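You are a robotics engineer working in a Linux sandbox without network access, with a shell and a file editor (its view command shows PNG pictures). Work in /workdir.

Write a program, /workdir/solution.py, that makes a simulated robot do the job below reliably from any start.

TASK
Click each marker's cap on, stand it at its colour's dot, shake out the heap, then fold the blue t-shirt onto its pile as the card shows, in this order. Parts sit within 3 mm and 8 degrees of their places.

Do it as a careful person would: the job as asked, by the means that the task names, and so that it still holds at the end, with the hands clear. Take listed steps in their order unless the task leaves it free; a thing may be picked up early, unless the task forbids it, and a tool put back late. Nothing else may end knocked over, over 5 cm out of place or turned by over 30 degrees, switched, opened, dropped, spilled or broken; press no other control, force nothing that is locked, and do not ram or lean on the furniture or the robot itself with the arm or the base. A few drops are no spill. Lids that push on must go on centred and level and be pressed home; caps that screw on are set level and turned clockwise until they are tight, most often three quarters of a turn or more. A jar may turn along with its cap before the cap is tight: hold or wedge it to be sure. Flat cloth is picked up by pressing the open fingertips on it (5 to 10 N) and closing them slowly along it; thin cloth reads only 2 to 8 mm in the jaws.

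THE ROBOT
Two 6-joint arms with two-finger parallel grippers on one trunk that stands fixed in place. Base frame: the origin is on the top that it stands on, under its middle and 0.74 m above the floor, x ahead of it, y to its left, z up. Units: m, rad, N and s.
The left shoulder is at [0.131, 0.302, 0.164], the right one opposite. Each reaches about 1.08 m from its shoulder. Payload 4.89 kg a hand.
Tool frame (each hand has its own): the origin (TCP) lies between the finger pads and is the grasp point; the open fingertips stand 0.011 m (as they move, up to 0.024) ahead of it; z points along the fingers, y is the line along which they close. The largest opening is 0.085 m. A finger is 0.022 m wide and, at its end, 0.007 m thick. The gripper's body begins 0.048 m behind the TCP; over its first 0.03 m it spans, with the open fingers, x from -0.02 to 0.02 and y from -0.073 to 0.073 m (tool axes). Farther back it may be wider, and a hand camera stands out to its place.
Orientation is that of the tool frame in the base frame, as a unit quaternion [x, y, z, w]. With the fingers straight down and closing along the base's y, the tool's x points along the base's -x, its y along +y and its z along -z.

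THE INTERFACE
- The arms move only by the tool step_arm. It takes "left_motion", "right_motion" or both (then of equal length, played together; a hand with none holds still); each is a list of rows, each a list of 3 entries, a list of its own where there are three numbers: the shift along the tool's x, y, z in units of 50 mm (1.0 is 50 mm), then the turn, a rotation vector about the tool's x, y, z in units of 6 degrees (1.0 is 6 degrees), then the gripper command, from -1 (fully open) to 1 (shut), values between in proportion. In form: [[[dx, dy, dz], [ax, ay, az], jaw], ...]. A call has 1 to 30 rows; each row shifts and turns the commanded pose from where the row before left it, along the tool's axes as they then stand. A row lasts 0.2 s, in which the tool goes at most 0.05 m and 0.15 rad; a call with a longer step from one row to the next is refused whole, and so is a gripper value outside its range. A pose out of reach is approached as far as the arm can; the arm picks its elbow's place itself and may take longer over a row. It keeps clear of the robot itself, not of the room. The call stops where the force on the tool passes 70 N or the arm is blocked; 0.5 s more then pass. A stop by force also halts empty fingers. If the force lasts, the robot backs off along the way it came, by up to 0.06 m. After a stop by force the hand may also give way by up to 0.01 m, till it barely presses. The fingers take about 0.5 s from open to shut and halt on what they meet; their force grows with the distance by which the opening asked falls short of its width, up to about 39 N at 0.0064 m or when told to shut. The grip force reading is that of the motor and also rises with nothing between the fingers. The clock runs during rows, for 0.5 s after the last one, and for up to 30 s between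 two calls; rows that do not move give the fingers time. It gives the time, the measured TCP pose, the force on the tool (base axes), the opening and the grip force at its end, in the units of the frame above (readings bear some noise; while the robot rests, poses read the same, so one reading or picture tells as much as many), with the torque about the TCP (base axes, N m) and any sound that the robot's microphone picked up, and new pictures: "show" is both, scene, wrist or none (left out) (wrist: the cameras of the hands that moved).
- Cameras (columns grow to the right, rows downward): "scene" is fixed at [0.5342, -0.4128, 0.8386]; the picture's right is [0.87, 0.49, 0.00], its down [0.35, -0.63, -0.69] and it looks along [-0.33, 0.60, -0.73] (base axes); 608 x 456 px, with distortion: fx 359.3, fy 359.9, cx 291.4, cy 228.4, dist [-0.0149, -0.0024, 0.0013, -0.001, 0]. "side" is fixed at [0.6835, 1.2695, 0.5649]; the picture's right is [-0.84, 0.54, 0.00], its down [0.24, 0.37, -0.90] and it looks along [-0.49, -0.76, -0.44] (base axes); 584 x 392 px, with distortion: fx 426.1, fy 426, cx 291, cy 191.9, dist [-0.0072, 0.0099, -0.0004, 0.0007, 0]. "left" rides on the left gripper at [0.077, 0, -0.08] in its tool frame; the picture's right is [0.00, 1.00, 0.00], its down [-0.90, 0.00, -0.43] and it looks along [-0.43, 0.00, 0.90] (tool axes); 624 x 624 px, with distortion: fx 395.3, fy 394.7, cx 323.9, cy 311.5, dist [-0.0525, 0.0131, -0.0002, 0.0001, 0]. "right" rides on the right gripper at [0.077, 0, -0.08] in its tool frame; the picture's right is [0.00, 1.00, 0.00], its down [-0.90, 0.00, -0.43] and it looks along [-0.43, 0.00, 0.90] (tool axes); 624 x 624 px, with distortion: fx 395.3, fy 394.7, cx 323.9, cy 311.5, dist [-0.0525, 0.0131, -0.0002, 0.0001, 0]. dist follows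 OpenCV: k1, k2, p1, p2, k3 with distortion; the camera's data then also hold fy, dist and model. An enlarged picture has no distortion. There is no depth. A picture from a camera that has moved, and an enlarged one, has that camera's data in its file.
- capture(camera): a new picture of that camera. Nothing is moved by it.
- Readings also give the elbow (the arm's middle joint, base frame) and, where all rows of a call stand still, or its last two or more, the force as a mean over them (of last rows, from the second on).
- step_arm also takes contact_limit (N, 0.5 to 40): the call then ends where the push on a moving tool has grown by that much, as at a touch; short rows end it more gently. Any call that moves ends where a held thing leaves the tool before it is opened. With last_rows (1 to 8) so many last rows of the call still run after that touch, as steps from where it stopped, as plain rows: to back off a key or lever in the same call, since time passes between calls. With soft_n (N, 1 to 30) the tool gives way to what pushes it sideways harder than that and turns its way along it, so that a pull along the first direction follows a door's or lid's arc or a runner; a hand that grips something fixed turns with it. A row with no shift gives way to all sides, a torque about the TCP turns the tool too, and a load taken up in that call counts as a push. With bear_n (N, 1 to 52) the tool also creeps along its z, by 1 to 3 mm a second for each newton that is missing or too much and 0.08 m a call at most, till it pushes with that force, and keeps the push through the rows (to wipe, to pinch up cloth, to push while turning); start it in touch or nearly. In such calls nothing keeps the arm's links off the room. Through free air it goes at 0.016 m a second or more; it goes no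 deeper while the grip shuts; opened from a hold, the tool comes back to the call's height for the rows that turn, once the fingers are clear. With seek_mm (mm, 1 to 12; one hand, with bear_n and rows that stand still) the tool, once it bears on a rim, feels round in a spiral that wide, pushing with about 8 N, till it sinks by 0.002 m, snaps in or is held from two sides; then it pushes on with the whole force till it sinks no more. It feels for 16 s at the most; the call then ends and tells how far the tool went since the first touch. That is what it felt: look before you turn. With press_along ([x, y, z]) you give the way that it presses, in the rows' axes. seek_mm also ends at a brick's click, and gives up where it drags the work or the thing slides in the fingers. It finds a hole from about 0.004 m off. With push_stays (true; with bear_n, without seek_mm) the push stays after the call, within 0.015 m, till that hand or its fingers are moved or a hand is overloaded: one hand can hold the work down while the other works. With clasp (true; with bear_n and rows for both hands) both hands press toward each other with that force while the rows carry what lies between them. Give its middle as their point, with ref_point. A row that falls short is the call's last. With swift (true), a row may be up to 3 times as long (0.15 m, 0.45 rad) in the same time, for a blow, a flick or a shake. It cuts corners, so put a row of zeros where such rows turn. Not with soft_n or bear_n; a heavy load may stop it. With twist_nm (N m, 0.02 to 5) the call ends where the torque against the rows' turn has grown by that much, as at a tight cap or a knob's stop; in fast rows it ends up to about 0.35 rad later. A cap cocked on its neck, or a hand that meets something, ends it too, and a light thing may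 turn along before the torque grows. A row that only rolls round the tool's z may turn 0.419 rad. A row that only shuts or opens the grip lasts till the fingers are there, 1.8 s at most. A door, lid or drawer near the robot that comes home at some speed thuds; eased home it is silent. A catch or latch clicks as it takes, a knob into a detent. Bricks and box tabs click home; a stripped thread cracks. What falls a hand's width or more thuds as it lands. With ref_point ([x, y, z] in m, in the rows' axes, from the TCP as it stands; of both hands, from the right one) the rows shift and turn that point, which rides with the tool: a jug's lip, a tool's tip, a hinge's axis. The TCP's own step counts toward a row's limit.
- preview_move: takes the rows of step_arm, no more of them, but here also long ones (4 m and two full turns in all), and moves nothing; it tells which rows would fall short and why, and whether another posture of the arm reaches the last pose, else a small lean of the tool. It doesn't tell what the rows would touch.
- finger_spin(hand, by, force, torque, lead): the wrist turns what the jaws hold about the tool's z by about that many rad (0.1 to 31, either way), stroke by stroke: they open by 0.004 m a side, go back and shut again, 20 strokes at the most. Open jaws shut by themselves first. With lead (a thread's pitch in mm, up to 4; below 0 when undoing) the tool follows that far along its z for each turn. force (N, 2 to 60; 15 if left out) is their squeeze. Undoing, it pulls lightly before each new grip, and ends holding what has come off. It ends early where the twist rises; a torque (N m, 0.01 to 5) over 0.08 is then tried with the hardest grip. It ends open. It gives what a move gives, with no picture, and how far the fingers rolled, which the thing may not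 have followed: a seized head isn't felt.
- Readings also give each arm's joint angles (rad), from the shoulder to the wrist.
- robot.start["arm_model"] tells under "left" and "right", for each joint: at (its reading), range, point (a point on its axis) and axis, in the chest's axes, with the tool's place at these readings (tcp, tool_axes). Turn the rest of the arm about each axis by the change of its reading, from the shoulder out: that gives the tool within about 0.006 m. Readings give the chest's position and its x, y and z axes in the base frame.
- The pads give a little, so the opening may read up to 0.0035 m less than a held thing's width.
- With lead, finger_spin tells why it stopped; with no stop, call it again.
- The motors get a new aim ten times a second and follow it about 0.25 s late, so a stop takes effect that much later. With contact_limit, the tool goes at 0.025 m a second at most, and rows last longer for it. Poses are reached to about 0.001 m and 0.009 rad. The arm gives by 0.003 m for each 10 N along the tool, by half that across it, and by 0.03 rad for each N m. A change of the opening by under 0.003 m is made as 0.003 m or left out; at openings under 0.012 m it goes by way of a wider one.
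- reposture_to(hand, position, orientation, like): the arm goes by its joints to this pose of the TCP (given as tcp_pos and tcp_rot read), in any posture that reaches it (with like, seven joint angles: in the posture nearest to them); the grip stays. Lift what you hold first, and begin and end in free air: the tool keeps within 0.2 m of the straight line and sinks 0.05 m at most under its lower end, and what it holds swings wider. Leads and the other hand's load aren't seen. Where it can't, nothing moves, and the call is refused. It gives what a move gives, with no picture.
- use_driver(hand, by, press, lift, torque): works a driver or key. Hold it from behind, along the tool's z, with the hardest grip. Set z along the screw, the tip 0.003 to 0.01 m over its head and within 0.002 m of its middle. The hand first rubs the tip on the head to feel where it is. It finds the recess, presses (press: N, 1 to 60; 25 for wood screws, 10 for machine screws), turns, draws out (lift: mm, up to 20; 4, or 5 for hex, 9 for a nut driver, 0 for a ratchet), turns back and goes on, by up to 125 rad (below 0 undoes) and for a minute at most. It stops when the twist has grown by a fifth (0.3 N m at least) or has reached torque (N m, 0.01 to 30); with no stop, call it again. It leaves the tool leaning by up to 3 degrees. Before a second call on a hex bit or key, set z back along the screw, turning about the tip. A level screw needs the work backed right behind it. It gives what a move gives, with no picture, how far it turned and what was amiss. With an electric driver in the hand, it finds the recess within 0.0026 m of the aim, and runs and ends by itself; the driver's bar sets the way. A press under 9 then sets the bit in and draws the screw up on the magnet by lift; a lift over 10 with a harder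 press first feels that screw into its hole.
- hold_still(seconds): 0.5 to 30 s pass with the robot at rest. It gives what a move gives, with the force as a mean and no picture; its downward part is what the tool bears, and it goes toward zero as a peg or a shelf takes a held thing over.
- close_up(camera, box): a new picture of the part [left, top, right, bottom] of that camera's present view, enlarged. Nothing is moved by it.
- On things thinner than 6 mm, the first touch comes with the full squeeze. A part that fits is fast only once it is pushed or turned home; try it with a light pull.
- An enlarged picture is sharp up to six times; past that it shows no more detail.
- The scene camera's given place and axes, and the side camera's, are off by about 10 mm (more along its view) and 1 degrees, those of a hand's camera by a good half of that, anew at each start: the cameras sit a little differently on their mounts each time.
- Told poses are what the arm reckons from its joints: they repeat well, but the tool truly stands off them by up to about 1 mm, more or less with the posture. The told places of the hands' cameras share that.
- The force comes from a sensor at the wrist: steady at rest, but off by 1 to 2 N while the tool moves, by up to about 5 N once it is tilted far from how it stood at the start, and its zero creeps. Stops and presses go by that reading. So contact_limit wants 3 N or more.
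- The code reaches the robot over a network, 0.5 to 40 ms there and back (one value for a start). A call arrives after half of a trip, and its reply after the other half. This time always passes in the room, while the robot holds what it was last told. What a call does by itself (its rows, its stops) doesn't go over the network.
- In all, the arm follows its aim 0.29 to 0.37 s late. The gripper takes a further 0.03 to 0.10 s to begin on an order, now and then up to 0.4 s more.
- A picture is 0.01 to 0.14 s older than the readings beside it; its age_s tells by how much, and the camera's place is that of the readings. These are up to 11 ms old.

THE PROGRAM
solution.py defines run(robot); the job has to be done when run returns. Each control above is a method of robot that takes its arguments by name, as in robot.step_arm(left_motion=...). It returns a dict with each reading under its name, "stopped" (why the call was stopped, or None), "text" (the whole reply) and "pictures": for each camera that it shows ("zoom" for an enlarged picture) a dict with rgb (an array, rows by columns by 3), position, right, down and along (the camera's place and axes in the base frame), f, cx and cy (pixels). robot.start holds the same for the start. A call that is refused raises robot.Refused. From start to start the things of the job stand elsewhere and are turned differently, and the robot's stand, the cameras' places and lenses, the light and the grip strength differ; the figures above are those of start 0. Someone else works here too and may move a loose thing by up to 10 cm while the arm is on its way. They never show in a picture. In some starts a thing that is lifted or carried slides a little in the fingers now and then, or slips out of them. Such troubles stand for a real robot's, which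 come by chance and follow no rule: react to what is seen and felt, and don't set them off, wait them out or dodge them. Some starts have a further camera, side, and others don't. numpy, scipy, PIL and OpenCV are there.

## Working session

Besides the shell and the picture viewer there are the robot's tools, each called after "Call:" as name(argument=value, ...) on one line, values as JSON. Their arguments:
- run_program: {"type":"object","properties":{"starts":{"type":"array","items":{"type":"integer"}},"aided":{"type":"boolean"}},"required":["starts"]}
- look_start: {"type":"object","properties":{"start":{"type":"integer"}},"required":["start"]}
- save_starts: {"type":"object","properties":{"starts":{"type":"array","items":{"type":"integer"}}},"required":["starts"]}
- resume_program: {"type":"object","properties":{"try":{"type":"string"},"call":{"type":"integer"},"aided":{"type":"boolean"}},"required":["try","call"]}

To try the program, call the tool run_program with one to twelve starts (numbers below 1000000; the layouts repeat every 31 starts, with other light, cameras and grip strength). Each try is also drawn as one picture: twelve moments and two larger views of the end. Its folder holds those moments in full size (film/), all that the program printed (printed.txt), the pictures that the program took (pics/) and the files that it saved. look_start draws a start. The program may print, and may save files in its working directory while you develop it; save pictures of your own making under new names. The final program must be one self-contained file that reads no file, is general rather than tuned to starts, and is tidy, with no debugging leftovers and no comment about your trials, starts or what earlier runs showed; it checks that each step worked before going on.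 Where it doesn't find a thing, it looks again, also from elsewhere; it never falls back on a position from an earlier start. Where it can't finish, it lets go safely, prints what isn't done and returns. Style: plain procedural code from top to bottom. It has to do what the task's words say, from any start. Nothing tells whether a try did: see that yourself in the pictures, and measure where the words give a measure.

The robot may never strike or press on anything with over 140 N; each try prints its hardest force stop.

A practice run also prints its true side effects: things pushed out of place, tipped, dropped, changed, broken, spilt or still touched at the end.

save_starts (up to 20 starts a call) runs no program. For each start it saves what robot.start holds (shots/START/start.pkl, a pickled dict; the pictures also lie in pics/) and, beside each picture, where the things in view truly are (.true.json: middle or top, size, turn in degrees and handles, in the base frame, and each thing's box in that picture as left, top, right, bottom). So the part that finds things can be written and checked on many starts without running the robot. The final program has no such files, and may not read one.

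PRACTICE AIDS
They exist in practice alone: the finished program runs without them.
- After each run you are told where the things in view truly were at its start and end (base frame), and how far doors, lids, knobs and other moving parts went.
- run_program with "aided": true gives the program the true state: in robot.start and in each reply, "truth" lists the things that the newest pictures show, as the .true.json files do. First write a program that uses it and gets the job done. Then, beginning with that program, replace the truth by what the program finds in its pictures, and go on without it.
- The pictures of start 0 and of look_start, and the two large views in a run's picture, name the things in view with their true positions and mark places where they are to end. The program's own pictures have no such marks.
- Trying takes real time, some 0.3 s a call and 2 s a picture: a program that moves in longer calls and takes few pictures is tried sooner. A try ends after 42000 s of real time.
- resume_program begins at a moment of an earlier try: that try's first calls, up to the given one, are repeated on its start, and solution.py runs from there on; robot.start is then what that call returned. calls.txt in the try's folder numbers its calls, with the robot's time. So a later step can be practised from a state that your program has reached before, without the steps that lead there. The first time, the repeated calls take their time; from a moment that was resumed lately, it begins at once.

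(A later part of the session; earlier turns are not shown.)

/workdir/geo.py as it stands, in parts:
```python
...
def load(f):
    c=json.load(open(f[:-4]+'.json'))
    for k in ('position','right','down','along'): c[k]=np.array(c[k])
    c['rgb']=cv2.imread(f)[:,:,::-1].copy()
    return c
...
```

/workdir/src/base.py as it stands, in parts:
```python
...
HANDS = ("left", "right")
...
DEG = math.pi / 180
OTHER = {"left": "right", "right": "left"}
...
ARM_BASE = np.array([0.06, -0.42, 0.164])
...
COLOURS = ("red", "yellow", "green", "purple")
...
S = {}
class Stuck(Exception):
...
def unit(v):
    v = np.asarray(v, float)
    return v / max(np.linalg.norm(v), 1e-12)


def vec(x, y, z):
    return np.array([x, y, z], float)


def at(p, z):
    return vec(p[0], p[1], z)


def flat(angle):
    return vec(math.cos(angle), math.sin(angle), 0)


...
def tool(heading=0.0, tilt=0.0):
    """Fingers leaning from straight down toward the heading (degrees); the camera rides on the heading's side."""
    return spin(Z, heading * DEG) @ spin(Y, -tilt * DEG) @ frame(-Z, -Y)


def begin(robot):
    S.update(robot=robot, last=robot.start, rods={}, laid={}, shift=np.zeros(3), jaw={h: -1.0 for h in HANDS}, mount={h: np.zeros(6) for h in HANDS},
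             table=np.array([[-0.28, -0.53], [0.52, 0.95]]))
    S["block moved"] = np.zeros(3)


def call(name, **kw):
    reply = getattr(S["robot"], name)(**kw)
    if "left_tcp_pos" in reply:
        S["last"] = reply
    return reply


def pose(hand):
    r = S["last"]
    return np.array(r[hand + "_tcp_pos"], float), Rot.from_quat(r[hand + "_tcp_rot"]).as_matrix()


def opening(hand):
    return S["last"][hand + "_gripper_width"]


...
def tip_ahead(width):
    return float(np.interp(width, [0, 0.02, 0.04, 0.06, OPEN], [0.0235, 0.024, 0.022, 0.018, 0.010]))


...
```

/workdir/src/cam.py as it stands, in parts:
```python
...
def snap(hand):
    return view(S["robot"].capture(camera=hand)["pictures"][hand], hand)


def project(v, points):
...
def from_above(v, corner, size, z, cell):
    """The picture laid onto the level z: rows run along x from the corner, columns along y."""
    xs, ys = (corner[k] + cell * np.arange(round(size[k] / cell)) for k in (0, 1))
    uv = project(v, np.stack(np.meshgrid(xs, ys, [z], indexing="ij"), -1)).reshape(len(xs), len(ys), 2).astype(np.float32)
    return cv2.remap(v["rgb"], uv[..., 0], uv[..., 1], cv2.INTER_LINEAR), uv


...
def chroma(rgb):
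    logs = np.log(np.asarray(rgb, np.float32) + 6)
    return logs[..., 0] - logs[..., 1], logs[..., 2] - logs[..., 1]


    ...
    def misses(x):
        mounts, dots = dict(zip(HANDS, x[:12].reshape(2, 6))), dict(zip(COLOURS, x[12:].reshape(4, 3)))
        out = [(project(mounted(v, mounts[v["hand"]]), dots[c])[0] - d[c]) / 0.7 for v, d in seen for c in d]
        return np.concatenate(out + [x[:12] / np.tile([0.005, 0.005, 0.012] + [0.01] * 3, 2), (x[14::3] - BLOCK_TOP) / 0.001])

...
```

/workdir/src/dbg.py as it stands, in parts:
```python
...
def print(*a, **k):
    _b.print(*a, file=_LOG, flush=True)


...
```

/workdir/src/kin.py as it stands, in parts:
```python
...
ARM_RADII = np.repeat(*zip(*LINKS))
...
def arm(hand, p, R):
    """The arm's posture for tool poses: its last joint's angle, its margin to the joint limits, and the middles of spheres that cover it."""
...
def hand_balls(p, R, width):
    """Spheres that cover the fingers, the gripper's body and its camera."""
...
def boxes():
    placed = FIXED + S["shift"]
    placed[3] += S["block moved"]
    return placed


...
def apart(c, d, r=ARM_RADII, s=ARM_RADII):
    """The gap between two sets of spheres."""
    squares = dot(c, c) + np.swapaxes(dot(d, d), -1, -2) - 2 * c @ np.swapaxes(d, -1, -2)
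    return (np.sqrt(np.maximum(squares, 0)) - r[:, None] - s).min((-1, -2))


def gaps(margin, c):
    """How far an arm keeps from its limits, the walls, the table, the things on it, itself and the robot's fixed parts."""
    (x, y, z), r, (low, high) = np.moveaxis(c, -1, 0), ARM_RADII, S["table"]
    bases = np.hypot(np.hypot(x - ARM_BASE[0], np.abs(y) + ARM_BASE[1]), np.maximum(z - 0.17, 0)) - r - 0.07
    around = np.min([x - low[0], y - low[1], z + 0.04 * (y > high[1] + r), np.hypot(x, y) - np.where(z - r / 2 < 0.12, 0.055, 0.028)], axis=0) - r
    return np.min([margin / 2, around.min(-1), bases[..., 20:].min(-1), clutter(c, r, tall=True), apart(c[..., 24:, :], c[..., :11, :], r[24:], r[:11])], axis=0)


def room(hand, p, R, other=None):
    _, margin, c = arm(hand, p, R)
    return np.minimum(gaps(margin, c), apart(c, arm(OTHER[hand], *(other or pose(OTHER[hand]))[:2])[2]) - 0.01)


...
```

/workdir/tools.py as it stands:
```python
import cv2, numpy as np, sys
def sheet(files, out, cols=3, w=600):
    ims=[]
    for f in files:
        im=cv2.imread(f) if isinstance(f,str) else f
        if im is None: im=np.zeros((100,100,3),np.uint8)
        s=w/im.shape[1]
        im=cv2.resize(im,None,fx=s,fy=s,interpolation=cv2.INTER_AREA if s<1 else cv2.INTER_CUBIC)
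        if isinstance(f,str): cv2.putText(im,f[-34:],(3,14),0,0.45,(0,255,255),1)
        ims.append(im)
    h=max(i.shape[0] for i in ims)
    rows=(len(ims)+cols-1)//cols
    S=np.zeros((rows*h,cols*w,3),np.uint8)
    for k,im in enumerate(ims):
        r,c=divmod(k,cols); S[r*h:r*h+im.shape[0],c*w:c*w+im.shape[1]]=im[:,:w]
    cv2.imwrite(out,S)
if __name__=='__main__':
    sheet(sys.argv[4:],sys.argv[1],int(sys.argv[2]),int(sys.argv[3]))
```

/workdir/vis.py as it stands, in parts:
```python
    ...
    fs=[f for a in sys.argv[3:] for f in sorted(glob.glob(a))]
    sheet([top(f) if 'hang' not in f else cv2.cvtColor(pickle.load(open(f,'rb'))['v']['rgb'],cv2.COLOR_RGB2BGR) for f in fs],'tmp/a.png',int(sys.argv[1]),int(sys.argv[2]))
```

```bash
cd /workdir && cp src/cloth.py src/cloth_v1.py && cat > src/cloth.py <<'EOF'


LEANS = np.array([(heading, tilt) for heading in range(0, 360, 20) for tilt in (-30, -15, 0, 15, 30, 45, 58)], float)


def fingers_at(point, R, width=0.0):
    """The tool's place at which the lowest edge of the fingertips is at the point."""
    return np.array(point, float) - R[..., 2] * tip_ahead(width) + R[..., 0] * 0.011 * np.clip(R[..., 2:, 0] / 0.25, -1, 1)


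def tip_of(hand):
    p, R = pose(hand)
    return p - fingers_at(np.zeros(3), R, opening(hand))


def lean_of(hand):
    R = pose(hand)[1]
    return np.array([math.atan2(-R[0, 1], R[1, 1]) / DEG + 180, math.asin(R[2, 0]) / DEG])


def options(hand, point, leans):
    """The poses with these leans that bring the fingertips to the point and leave the arm room."""
    R = Rot.from_euler("ZY", leans * [1, -1], degrees=True).as_matrix() @ tool()
    p = fingers_at(point, R)
    roll, margin, spheres = arm(hand, p, R)
    table = {"p": p, "R": R, "roll": roll, "spheres": spheres, "free": gaps(margin, spheres), "lean": leans}
    return {key: column[table["free"] > 0.003] for key, column in table.items()}


def plan(tracks, turn=0.0, closing=None):
    """Tool poses that take each hand's fingertips along its track of points while the hands turn by so many degrees, with room for both arms.
    The hands go on from where they are, or, given the way in which the fingers should close, begin at their first points."""
    if closing is None:
        tracks = {h: [tip_of(h)] + list(t) for h, t in tracks.items()}
    lengths = np.max([np.linalg.norm(np.diff(t, axis=0), axis=1) for t in tracks.values()], axis=0)
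    marks = np.r_[0, np.cumsum(np.maximum(np.ceil(lengths / 0.09), 1))].astype(int)
    turns = np.interp(np.arange(marks[-1] + 1), marks, np.broadcast_to(turn, marks.shape) if np.ndim(turn) else np.linspace(0, turn, len(marks)))
    stages, total = [], None
    for k, turned in enumerate(turns):
        stage, cost = {}, {}
        for hand in HANDS:
            if hand not in tracks or (k == 0 and closing is None):
                p, R = pose(hand)
                roll, _, spheres = arm(hand, p[None], R[None])
                stage[hand] = {"p": p[None], "R": R[None], "roll": roll, "spheres": spheres, "free": np.ones(1), "lean": lean_of(hand)[None]}
            else:
                point = np.array([np.interp(k, marks, column) for column in np.transpose(tracks[hand])])
                first = lean_of(hand)[0] if closing is None else math.atan2(closing[1], closing[0]) / DEG + 90
                stage[hand] = options(hand, point, LEANS + [first + turned, 0])
            if not len(stage[hand]["p"]):
                raise Stuck("an arm can't reach the shirt")
            cost[hand] = (np.maximum(0.025 - stage[hand]["free"], 0) / 0.008) ** 2 + 0.3 * (stage[hand]["lean"][:, 1] / 30) ** 2
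            if k == 0 and closing is not None:
                cost[hand] = cost[hand] + 2 * (stage[hand]["lean"][:, 1] / 30) ** 2 + (stage[hand]["R"][:, :, 0] @ at(closing, 0)) ** 2 + (np.cross(stage[hand]["R"][:, :, 1], at(closing, 0))[:, 2]) ** 2
        gap = np.array([apart(spheres, stage["right"]["spheres"]) for spheres in stage["left"]["spheres"]]) - 0.01
        here = cost["left"][:, None] + cost["right"] + (np.maximum(0.025 - gap, 0) / 0.008) ** 2 + 1e6 * (gap < 0.003) * (k > 0 or closing is not None)
        if k:
            for hand in HANDS:
                change = stage[hand]["lean"] - stages[-1][hand]["lean"][:, None] - [(turned - turns[k - 1]) * (hand in tracks), 0]
                change = np.abs((change + 180) % 360 - 180) / [20, 15]
                jump = (change.max(-1) > 1.6) | (np.abs(stage[hand]["roll"] - stages[-1][hand]["roll"][:, None]) > 2)
                ways = total[:, None, :] + (change ** 2 @ [2.0, 0.5] + 1e6 * jump)[:, :, None]
                stage[hand]["from"], total = ways.argmin(0).T, ways.min(0).T
        total = here + (total if k else 0)
        stages.append(stage)
    if total.min() >= 1e6:
        raise Stuck("the arms have no room for a move with the shirt")
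    i, j = np.unravel_index(total.argmin(), total.shape)
    poses = []
    for stage in stages[::-1]:
        poses.insert(0, {h: (stage[h]["p"][n], stage[h]["R"][n]) for h, n in zip(HANDS, (i, j)) if h in tracks})
        if "from" in stage["left"]:
            j = stage["right"]["from"][i, j]
            i = stage["left"]["from"][j, i]
    S["plan cost"] = total.min()
    return [poses[a:b] for a, b in zip(np.r_[0, marks[:-1] + 1], marks + 1)][closing is None:]
EOF
cat > feas.py <<'EOF'
import sys, pickle, numpy as np, time
G={}
exec(''.join(open('src/'+f).read() for f in ['base.py','kin.py','cam.py','rods.py','markers.py','cloth.py']),G)
globals().update(G)
np.set_printoptions(precision=3,suppress=True,linewidth=200)
class R_: start=pickle.load(open('shots/0/start.pkl','rb'))
def world(dx,dy,slide):
    begin(R_); sh=vec(dx,dy,0)
    S['shift']=sh; S['table']=np.array([[-0.33,-0.63],[0.52,0.80]])+sh[:2]
    S['block moved']=vec(0,-slide,0)
    for k,c in enumerate(COLOURS):
        S['rods'][c,'standing']=dict(kind='standing',colour=c,length=0.142,centre=vec(0.1192,0.048+0.04*k-slide,0.088)+sh,axis=Z)
def ht(R): return f"{(math.atan2(-R[0,1],R[1,1])/DEG+180):.0f}/{math.asin(R[2,0])/DEG:.0f}"
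def test(name,tracks,turn=0,closing=X):
    t=time.time()
    try: P=plan(tracks,turn,closing)
    except Stuck as e: return f'{name}: NO {e}'
    A=sum(P,[])
    free=min(room(h,*q[h],q[OTHER[h]]) for q in A for h in q)
    return f'{name}: {free:.3f} c{S["plan cost"]:.0f} '+' '.join(h[0]+' '+','.join(ht(q[-1][h][1]) for q in P) for h in tracks)+f' ({time.time()-t:.1f}s)'
if __name__=='__main__':
  for dx,dy,slide,O,ang in [(0,0,0,(0.345,0.30),103),(0,0.1,0.09,(0.345,0.39),105),(0.05,0.05,0.025,(0.395,0.34),103),(0,-0.1,0,(0.335,0.215),96)]:
    world(dx,dy,slide); print(dx,dy)
    U=flat(ang*DEG); W=np.cross(U,Z); P=lambda u,w,z=0: at(O,z)+u*U+w*W
    for s in (-1,1):
        print('  ',test(f'side{s}',{'right':[P(.015,s*.155),P(.015,s*.1,.05),P(.015,s*.045,.01),P(.015,s*.045,.08)],'left':[P(.36,s*.26),P(.36,s*.1,.13),P(.36,-s*.06,.01),P(.36,-s*.06,.08)]},0,W))
    drag=0.243+(O[1]-dy-0.27)
    for s in (-1,1):
        tr=lambda w:[P(.015,w),P(-0.02,w,.12),P(0.486-drag-0.33,w,0.24),P(0.243-drag+0.08,w,0.17),P(.46-drag,w,0.02),P(.46-drag,w,0.09)]
        print('  ',test(f'half right={s}',{'right':tr(s*.085),'left':tr(-s*.085)},0,U))
    pile=vec(0.35+dx,0.081+dy,0.05)
    tr=lambda w,y:[P(.243-drag,w),P(.243-drag+0.08,w,0.3),pile+vec(-0.15,y,0.28),pile+vec(-0.15,y,0.22),pile+vec(0.0,y,0.09),pile+vec(0.117,y,0.015),pile+vec(0.117,y,0.09)]
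    print('  ',test(f'flip',{'right':tr(.08,-0.08),'left':tr(-.08,0.08)},[0,0]+[-ang]*5,3*U))
EOF
python3 feas.py
```

```text
0 0
   side-1: 0.018 c7 r 303/0,303/-15,303/-15,303/-15 l 303/30,303/30,303/30,303/30 (0.6s)
   side1: 0.031 c0 r 103/0,103/0,103/0,103/0 l 103/0,103/0,103/0,103/0 (0.7s)
   half right=-1: 0.021 c10 r 113/15,113/15,113/15,113/30,133/45,133/45 l 193/15,193/15,193/15,193/15,193/15,193/15 (1.1s)
   half right=1: 0.021 c8 r 293/-15,293/-15,293/-15,293/-15,293/-30,293/-30 l 213/15,213/15,213/15,213/15,213/30,213/30 (0.7s)
   flip: 0.022 c10 r 13/-15,313/-30,210/0,210/0,210/0,210/0,210/0 l 193/0,193/0,90/0,90/0,90/0,90/0,90/0 (1.7s)
0 0.1
   side-1: 0.022 c18 r 165/45,165/45,165/58,165/58 l 165/-15,165/-30,165/-30,165/-30 (0.3s)
   side1: 0.022 c2 r 245/-15,245/-15,245/-15,245/-15 l 105/0,105/0,105/0,105/0 (0.4s)
   half right=-1: 0.019 c17 r 135/30,135/30,135/30,135/45,135/58,135/58 l 295/15,295/15,295/30,295/0,295/-15,295/-15 (0.7s)
   half right=1: NO an arm can't reach the shirt
   flip: 0.018 c33 r 335/-15,255/-30,210/-15,210/-15,210/-15,210/-15,210/-15 l 215/15,215/15,110/15,110/15,110/15,110/15,110/15 (1.4s)
0.05 0.05
   side-1: 0.017 c6 r 323/-15,323/-30,323/-15,323/-15 l 283/15,283/15,283/15,283/15 (0.5s)
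   side1: 0.040 c1 r 103/15,103/15,103/15,103/15 l 103/0,103/0,103/0,103/0 (0.5s)
   half right=-1: 0.017 c13 r 113/15,113/15,113/15,113/30,113/45,113/45 l 193/15,193/15,193/15,193/15,193/15,193/15 (0.9s)
   half right=1: 0.021 c9 r 93/15,93/15,93/15,93/30,93/45,93/45 l 173/0,173/0,173/0,173/15,173/15,173/15 (0.6s)
   flip: 0.014 c24 r 353/-15,273/-30,210/-15,210/-15,210/-15,210/-15,210/-15 l 193/0,193/15,90/15,90/15,90/15,90/15,90/15 (1.5s)
0 -0.1
   side-1: 0.025 c9 r 276/0,276/0,276/0,276/0 l 276/45,276/45,276/15,276/15 (0.6s)
   side1: 0.057 c1 r 96/0,96/0,96/0,96/0 l 96/0,96/0,96/-15,96/-15 (0.8s)
   half right=-1: 0.022 c7 r 306/-15,306/-15,306/-15,306/-30,306/-30,306/-30 l 46/-15,46/-15,46/-15,46/-15,46/-15,46/-15 (1.3s)
   half right=1: 0.020 c4 r 326/-15,326/-15,326/-15,326/-15,326/-15,326/-15 l 146/0,146/0,146/0,146/0,146/15,146/15 (1.1s)
   flip: 0.027 c2 r 6/-15,6/-15,270/0,270/0,270/0,270/0,270/0 l 186/0,186/0,90/0,90/0,90/0,90/0,90/0 (2.0s)
```

```bash
cd /workdir && cat > src/see.py <<'EOF'


CELL = 0.002
CORNER, SIZE = np.array([-0.3, -0.35]), (1.0, 1.6)
HALF_SHIRT = np.array([(0, 0), (0, 0.17), (0.28, 0.175), (0.268, 0.21), (0.359, 0.274), (0.438, 0.152), (0.473, 0.074), (0.486, 0.06), (0.476, 0)])


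def hidden_in(v, pile):
    """Where in the picture the robot, or the pile, hides what lies on the table."""
    hidden = np.zeros(v["rgb"].shape[:2], np.uint8)
    for hand, side in zip(HANDS, (-1, 1)):
        foot = np.array([at(ARM_BASE * side, z) * [side, 1, 1] for z in (0.03, 0.1, 0.17)])
        for centres, radii in [(arm(hand, *pose(hand))[2], ARM_RADII), hand_balls(*pose(hand), opening(hand)), (foot, np.full(3, 0.072))]:
            for pixel, depth, radius in zip(project(v, centres), (centres - v["place"]) @ v["axes"][:, 2], radii):
                if depth > 1.5 * radius and np.abs(pixel).max() < 2000:
                    cv2.circle(hidden, pixel.astype(int).tolist(), int(6 + 1.12 * v["lens"][0, 0] * radius / depth), 1, -1)
    corners = np.array(list(itertools.product(*(boxes()[4] + [[-0.012], [0.012]]).T)))
    if pile and ((corners - v["place"]) @ v["axes"][:, 2]).min() > 0.02:
        cv2.fillConvexPoly(hidden, cv2.convexHull(project(v, corners).astype(np.int32)), 1)
    return hidden


def glance(hand, pile=True):
    v = snap(hand)
    return dict(v, hidden=hidden_in(v, pile))


def is_blue(rgb):
    a, b = chroma(cv2.GaussianBlur(rgb, (0, 0), 0.8))
    return (b > 0.10) & (b - a > 0.28) & (a < 0.02) & (rgb.max(-1) > 20)


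def cloth_map(views, z):
    """The shirt as seen from above at the level z: which cells are seen, and how far each lies outside the shirt's outline."""
    rgb, seen = 0, False
    for v in views:
        picture, uv = from_above(v, CORNER, SIZE, z, CELL)
        new = (cv2.remap(1 - v["hidden"], uv[..., 0], uv[..., 1], cv2.INTER_NEAREST) > 0) & (uv.min(-1) > 1) & (uv.max(-1) < len(v["rgb"]) - 2)
        rgb, seen = np.where((new & ~np.asarray(seen))[..., None], picture, rgb).astype(np.uint8), seen | new
    distance, nearest = ndimage.distance_transform_edt(~seen, return_indices=True)
    blue = is_blue(rgb[tuple(nearest)]) & (distance < 0.03 / CELL)
    labels, count = ndimage.label(ndimage.binary_opening(ndimage.binary_fill_holes(ndimage.binary_closing(blue, iterations=2))))
    areas = ndimage.sum(seen, labels, range(1, count + 1)) * CELL ** 2
    if not count or areas.max() < 0.004:
        return None
    body = labels == 1 + areas.argmax()
    outside = np.where(body, 0.5 - ndimage.distance_transform_edt(body), ndimage.distance_transform_edt(~body) - 0.5) * CELL
    return {"rgb": rgb, "seen": seen, "body": body & seen, "outside": outside, "points": CORNER + CELL * np.argwhere(body & seen)}


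def read(m, layer, points):
    return ndimage.map_coordinates(m[layer].astype(np.float32, copy=False), ((np.asarray(points)[..., :2] - CORNER) / CELL).T, order=1, mode="nearest")


def on_shirt(lie, u, w, z=0.0):
    """The point that lies u up from the middle of the hem and w to its right, for a shirt that lies at (x, y, angle)."""
    return at(lie, z) + np.multiply.outer(u, flat(lie[2])) + np.multiply.outer(w, flat(lie[2] - math.pi / 2))


def in_shirt(lie, points):
    offset = np.asarray(points)[..., :2] - lie[:2]
    return offset @ flat(lie[2])[:2], offset @ flat(lie[2] - math.pi / 2)[:2]


def outline(sides):
    """Points (u, w) along these sides of the flat shirt, a centimetre apart, and the way out from each."""
    legs = [(np.linspace(a, b, math.ceil(np.linalg.norm(b - a) / 0.01), endpoint=False), unit((b - a)[::-1] * [-1, 1])) for a, b in zip(HALF_SHIRT, HALF_SHIRT[1:])]
    edge, out = np.vstack([points for points, _ in legs]), np.vstack([np.tile(way, (len(points), 1)) for points, way in legs])
    return np.vstack([edge * [1, s] for s in sides]), np.vstack([out * [1, s] for s in sides])


def refine(m, lie, edge):
    """The lie near this one at which the edge best follows the shirt's outline, and the misses at those of its points that are seen."""
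    seen = read(m, "seen", on_shirt(lie, *edge.T)) > 0.5
    fit = least_squares(lambda x: read(m, "outside", on_shirt(x, *edge[seen].T)), lie, x_scale=[1, 1, 4], diff_step=1e-3, loss="cauchy", f_scale=0.005, max_nfev=30)
    return fit.x, np.where(seen, read(m, "outside", on_shirt(fit.x, *edge.T)), np.nan)


def match(m, edge, out):
    """The lie, anywhere and at any angle, at which the edge best follows the shirt's outline, and its misses."""
    low, high = ((m["points"].min(0) - 0.05 - CORNER) / CELL).astype(int).clip(0), ((m["points"].max(0) + 0.05 - CORNER) / CELL).astype(int)
    signs = np.where(m["body"], 1.0, -1.0 * m["seen"])[low[0]:high[0]:2, low[1]:high[1]:2].astype(np.float32)
    middle, best = edge.mean(0), (-np.inf,)
    for angle in np.arange(0, 360, 5) * DEG:
        kernel = np.zeros((181, 181), np.float32)
        for offset in (-0.03, -0.016, -0.006, 0.006, 0.016):
            cells = np.round(on_shirt((0, 0, angle), *(edge - middle + offset * out).T)[:, :2] / (2 * CELL)).astype(int) + 90
            np.add.at(kernel, tuple(cells.T), 1 if offset < 0 else -1.5)
        scores = cv2.filter2D(np.pad(signs, 1, constant_values=-1), -1, kernel, borderType=cv2.BORDER_REPLICATE)[1:-1, 1:-1]
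        place = CORNER + CELL * (low + 2 * np.array(np.unravel_index(scores.argmax(), scores.shape)))
        best = max(best, (scores.max(), np.r_[on_shirt((*place, angle), *-middle)[:2], angle]), key=lambda b: b[0])
    return refine(m, best[1], edge)


def agreement(misses, within):
    """The share of an edge that lies so near the outline, where unseen points count half."""
    unseen = np.isnan(misses)
    return ((np.abs(misses[~unseen]) < within).sum() + 0.5 * unseen.sum()) / len(misses)


def side_piece(side):
    edge, out = outline([side])
    part = (np.abs(edge[:, 1]) > 0.1) & (edge[:, 0] > 0.02)
    return edge[part], out[part]


def print_area(m):
    """How much of the yellow and red print shows on the shirt, in square metres."""
    a, b = chroma(m["rgb"])
    return float((m["body"] & (m["outside"] < -0.012) & (a > 0.05) & (b < -0.1)).sum() * CELL ** 2)
EOF
cat > tsee.py <<'EOF'
import sys, pickle, numpy as np, time, glob, cv2
from tools import sheet
G={}
exec(''.join(open('src/'+f).read() for f in ['base.py','kin.py','cam.py','rods.py','markers.py','cloth.py','see.py']),G)
globals().update(G)
np.set_printoptions(precision=3,suppress=True,linewidth=200)
class R_: start=pickle.load(open('shots/0/start.pkl','rb'))
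begin(R_)
def setup(d):
    S['shift']=d['shift']; S['table']=np.array([[-0.33,-0.63],[0.52,0.80]])+d['shift'][:2]
    S['last']=dict(S['last'])
    for h,(p,R) in d['poses'].items():
        S['last'][h+'_tcp_pos']=p; S['last'][h+'_tcp_rot']=Rot.from_matrix(R).as_quat()
def draw(m,marks=(),text='',box=None):
    im=np.ascontiguousarray(m['rgb'][:,:,::-1]); im[(np.abs(m['outside'])<0.0012)&m['seen']]=(255,255,255)
    for pts,col in marks:
        for p in np.reshape(pts,(-1,3)): cv2.circle(im,tuple(((p[:2]-CORNER)/CELL).round().astype(int)[::-1].tolist()),1,col,-1)
    lo=((np.array(box or [-0.1,0.18])+[0,S['shift'][1]]-CORNER)/CELL).astype(int)
    im=im[lo[0]:lo[0]+360,lo[1]:lo[1]+340].copy()
    for k,t in enumerate(text.split('\n')): cv2.putText(im,t,(3,13+14*k),0,0.42,(0,255,255),1)
    return im
if __name__=='__main__':
    ims=[]
    for f in [f for a in sys.argv[1:] for f in sorted(glob.glob(a))]:
        d=pickle.load(open(f,'rb')); setup(d)
        views=d.get('views') or [dict(d['v'],hidden=hidden_in(d['v'],True))]
        t=time.time(); m=cloth_map(views,0.003); t1=time.time()
        if m is None: print(f,'none'); continue
        res=[(match(m,*side_piece(s)),s) for s in (1,-1)]
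        (lie,miss),s=max(res,key=lambda r:agreement(r[0][1],0.008))
        e=outline([1,-1])[0]; l2,m2=refine(m,lie,e)
        txt=f"{f[5:].replace('start','')[:-4]} s{s} {[round(agreement(r[0][1],0.008),2) for r in res]}\nflat {agreement(m2,0.012):.2f} print {print_area(m)*1e4:.0f} ang {lie[2]/DEG:.0f}"
        print(txt.replace('\n',' '),f'{t1-t:.1f} {time.time()-t1:.1f}')
        ims.append(draw(m,[(on_shirt(lie,*e.T),(0,0,255))],txt))
    sheet(ims,'tmp/a.png',4,340)
EOF
python3 tsee.py 'runs/013_*/v*_diag.pkl' 'runs/013_*/v*_side.pkl'
```

```text
013_32/v05_diag s1 [np.float64(1.0), np.float64(0.63)] flat 0.64 print 16 ang 80 0.2 0.7
013_33/v05_diag s1 [np.float64(1.0), np.float64(0.67)] flat 0.67 print 14 ang 73 0.2 0.4
013_34/v05_diag s1 [np.float64(0.92), np.float64(0.52)] flat 0.62 print 12 ang 72 0.1 0.5
013_35/v05_diag s1 [np.float64(1.0), np.float64(0.59)] flat 0.66 print 3 ang 76 0.2 0.5
013_39/v05_diag s1 [np.float64(0.98), np.float64(0.67)] flat 0.63 print 9 ang 72 0.3 0.5
013_44/v05_diag s1 [np.float64(0.56), np.float64(0.53)] flat 0.53 print 0 ang 253 0.2 0.3
013_45/v05_diag s1 [np.float64(0.57), np.float64(0.41)] flat 0.27 print 0 ang -1 0.2 0.4
013_32/v06_side s1 [np.float64(0.63), np.float64(0.54)] flat 0.79 print 0 ang 100 0.2 0.5
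```

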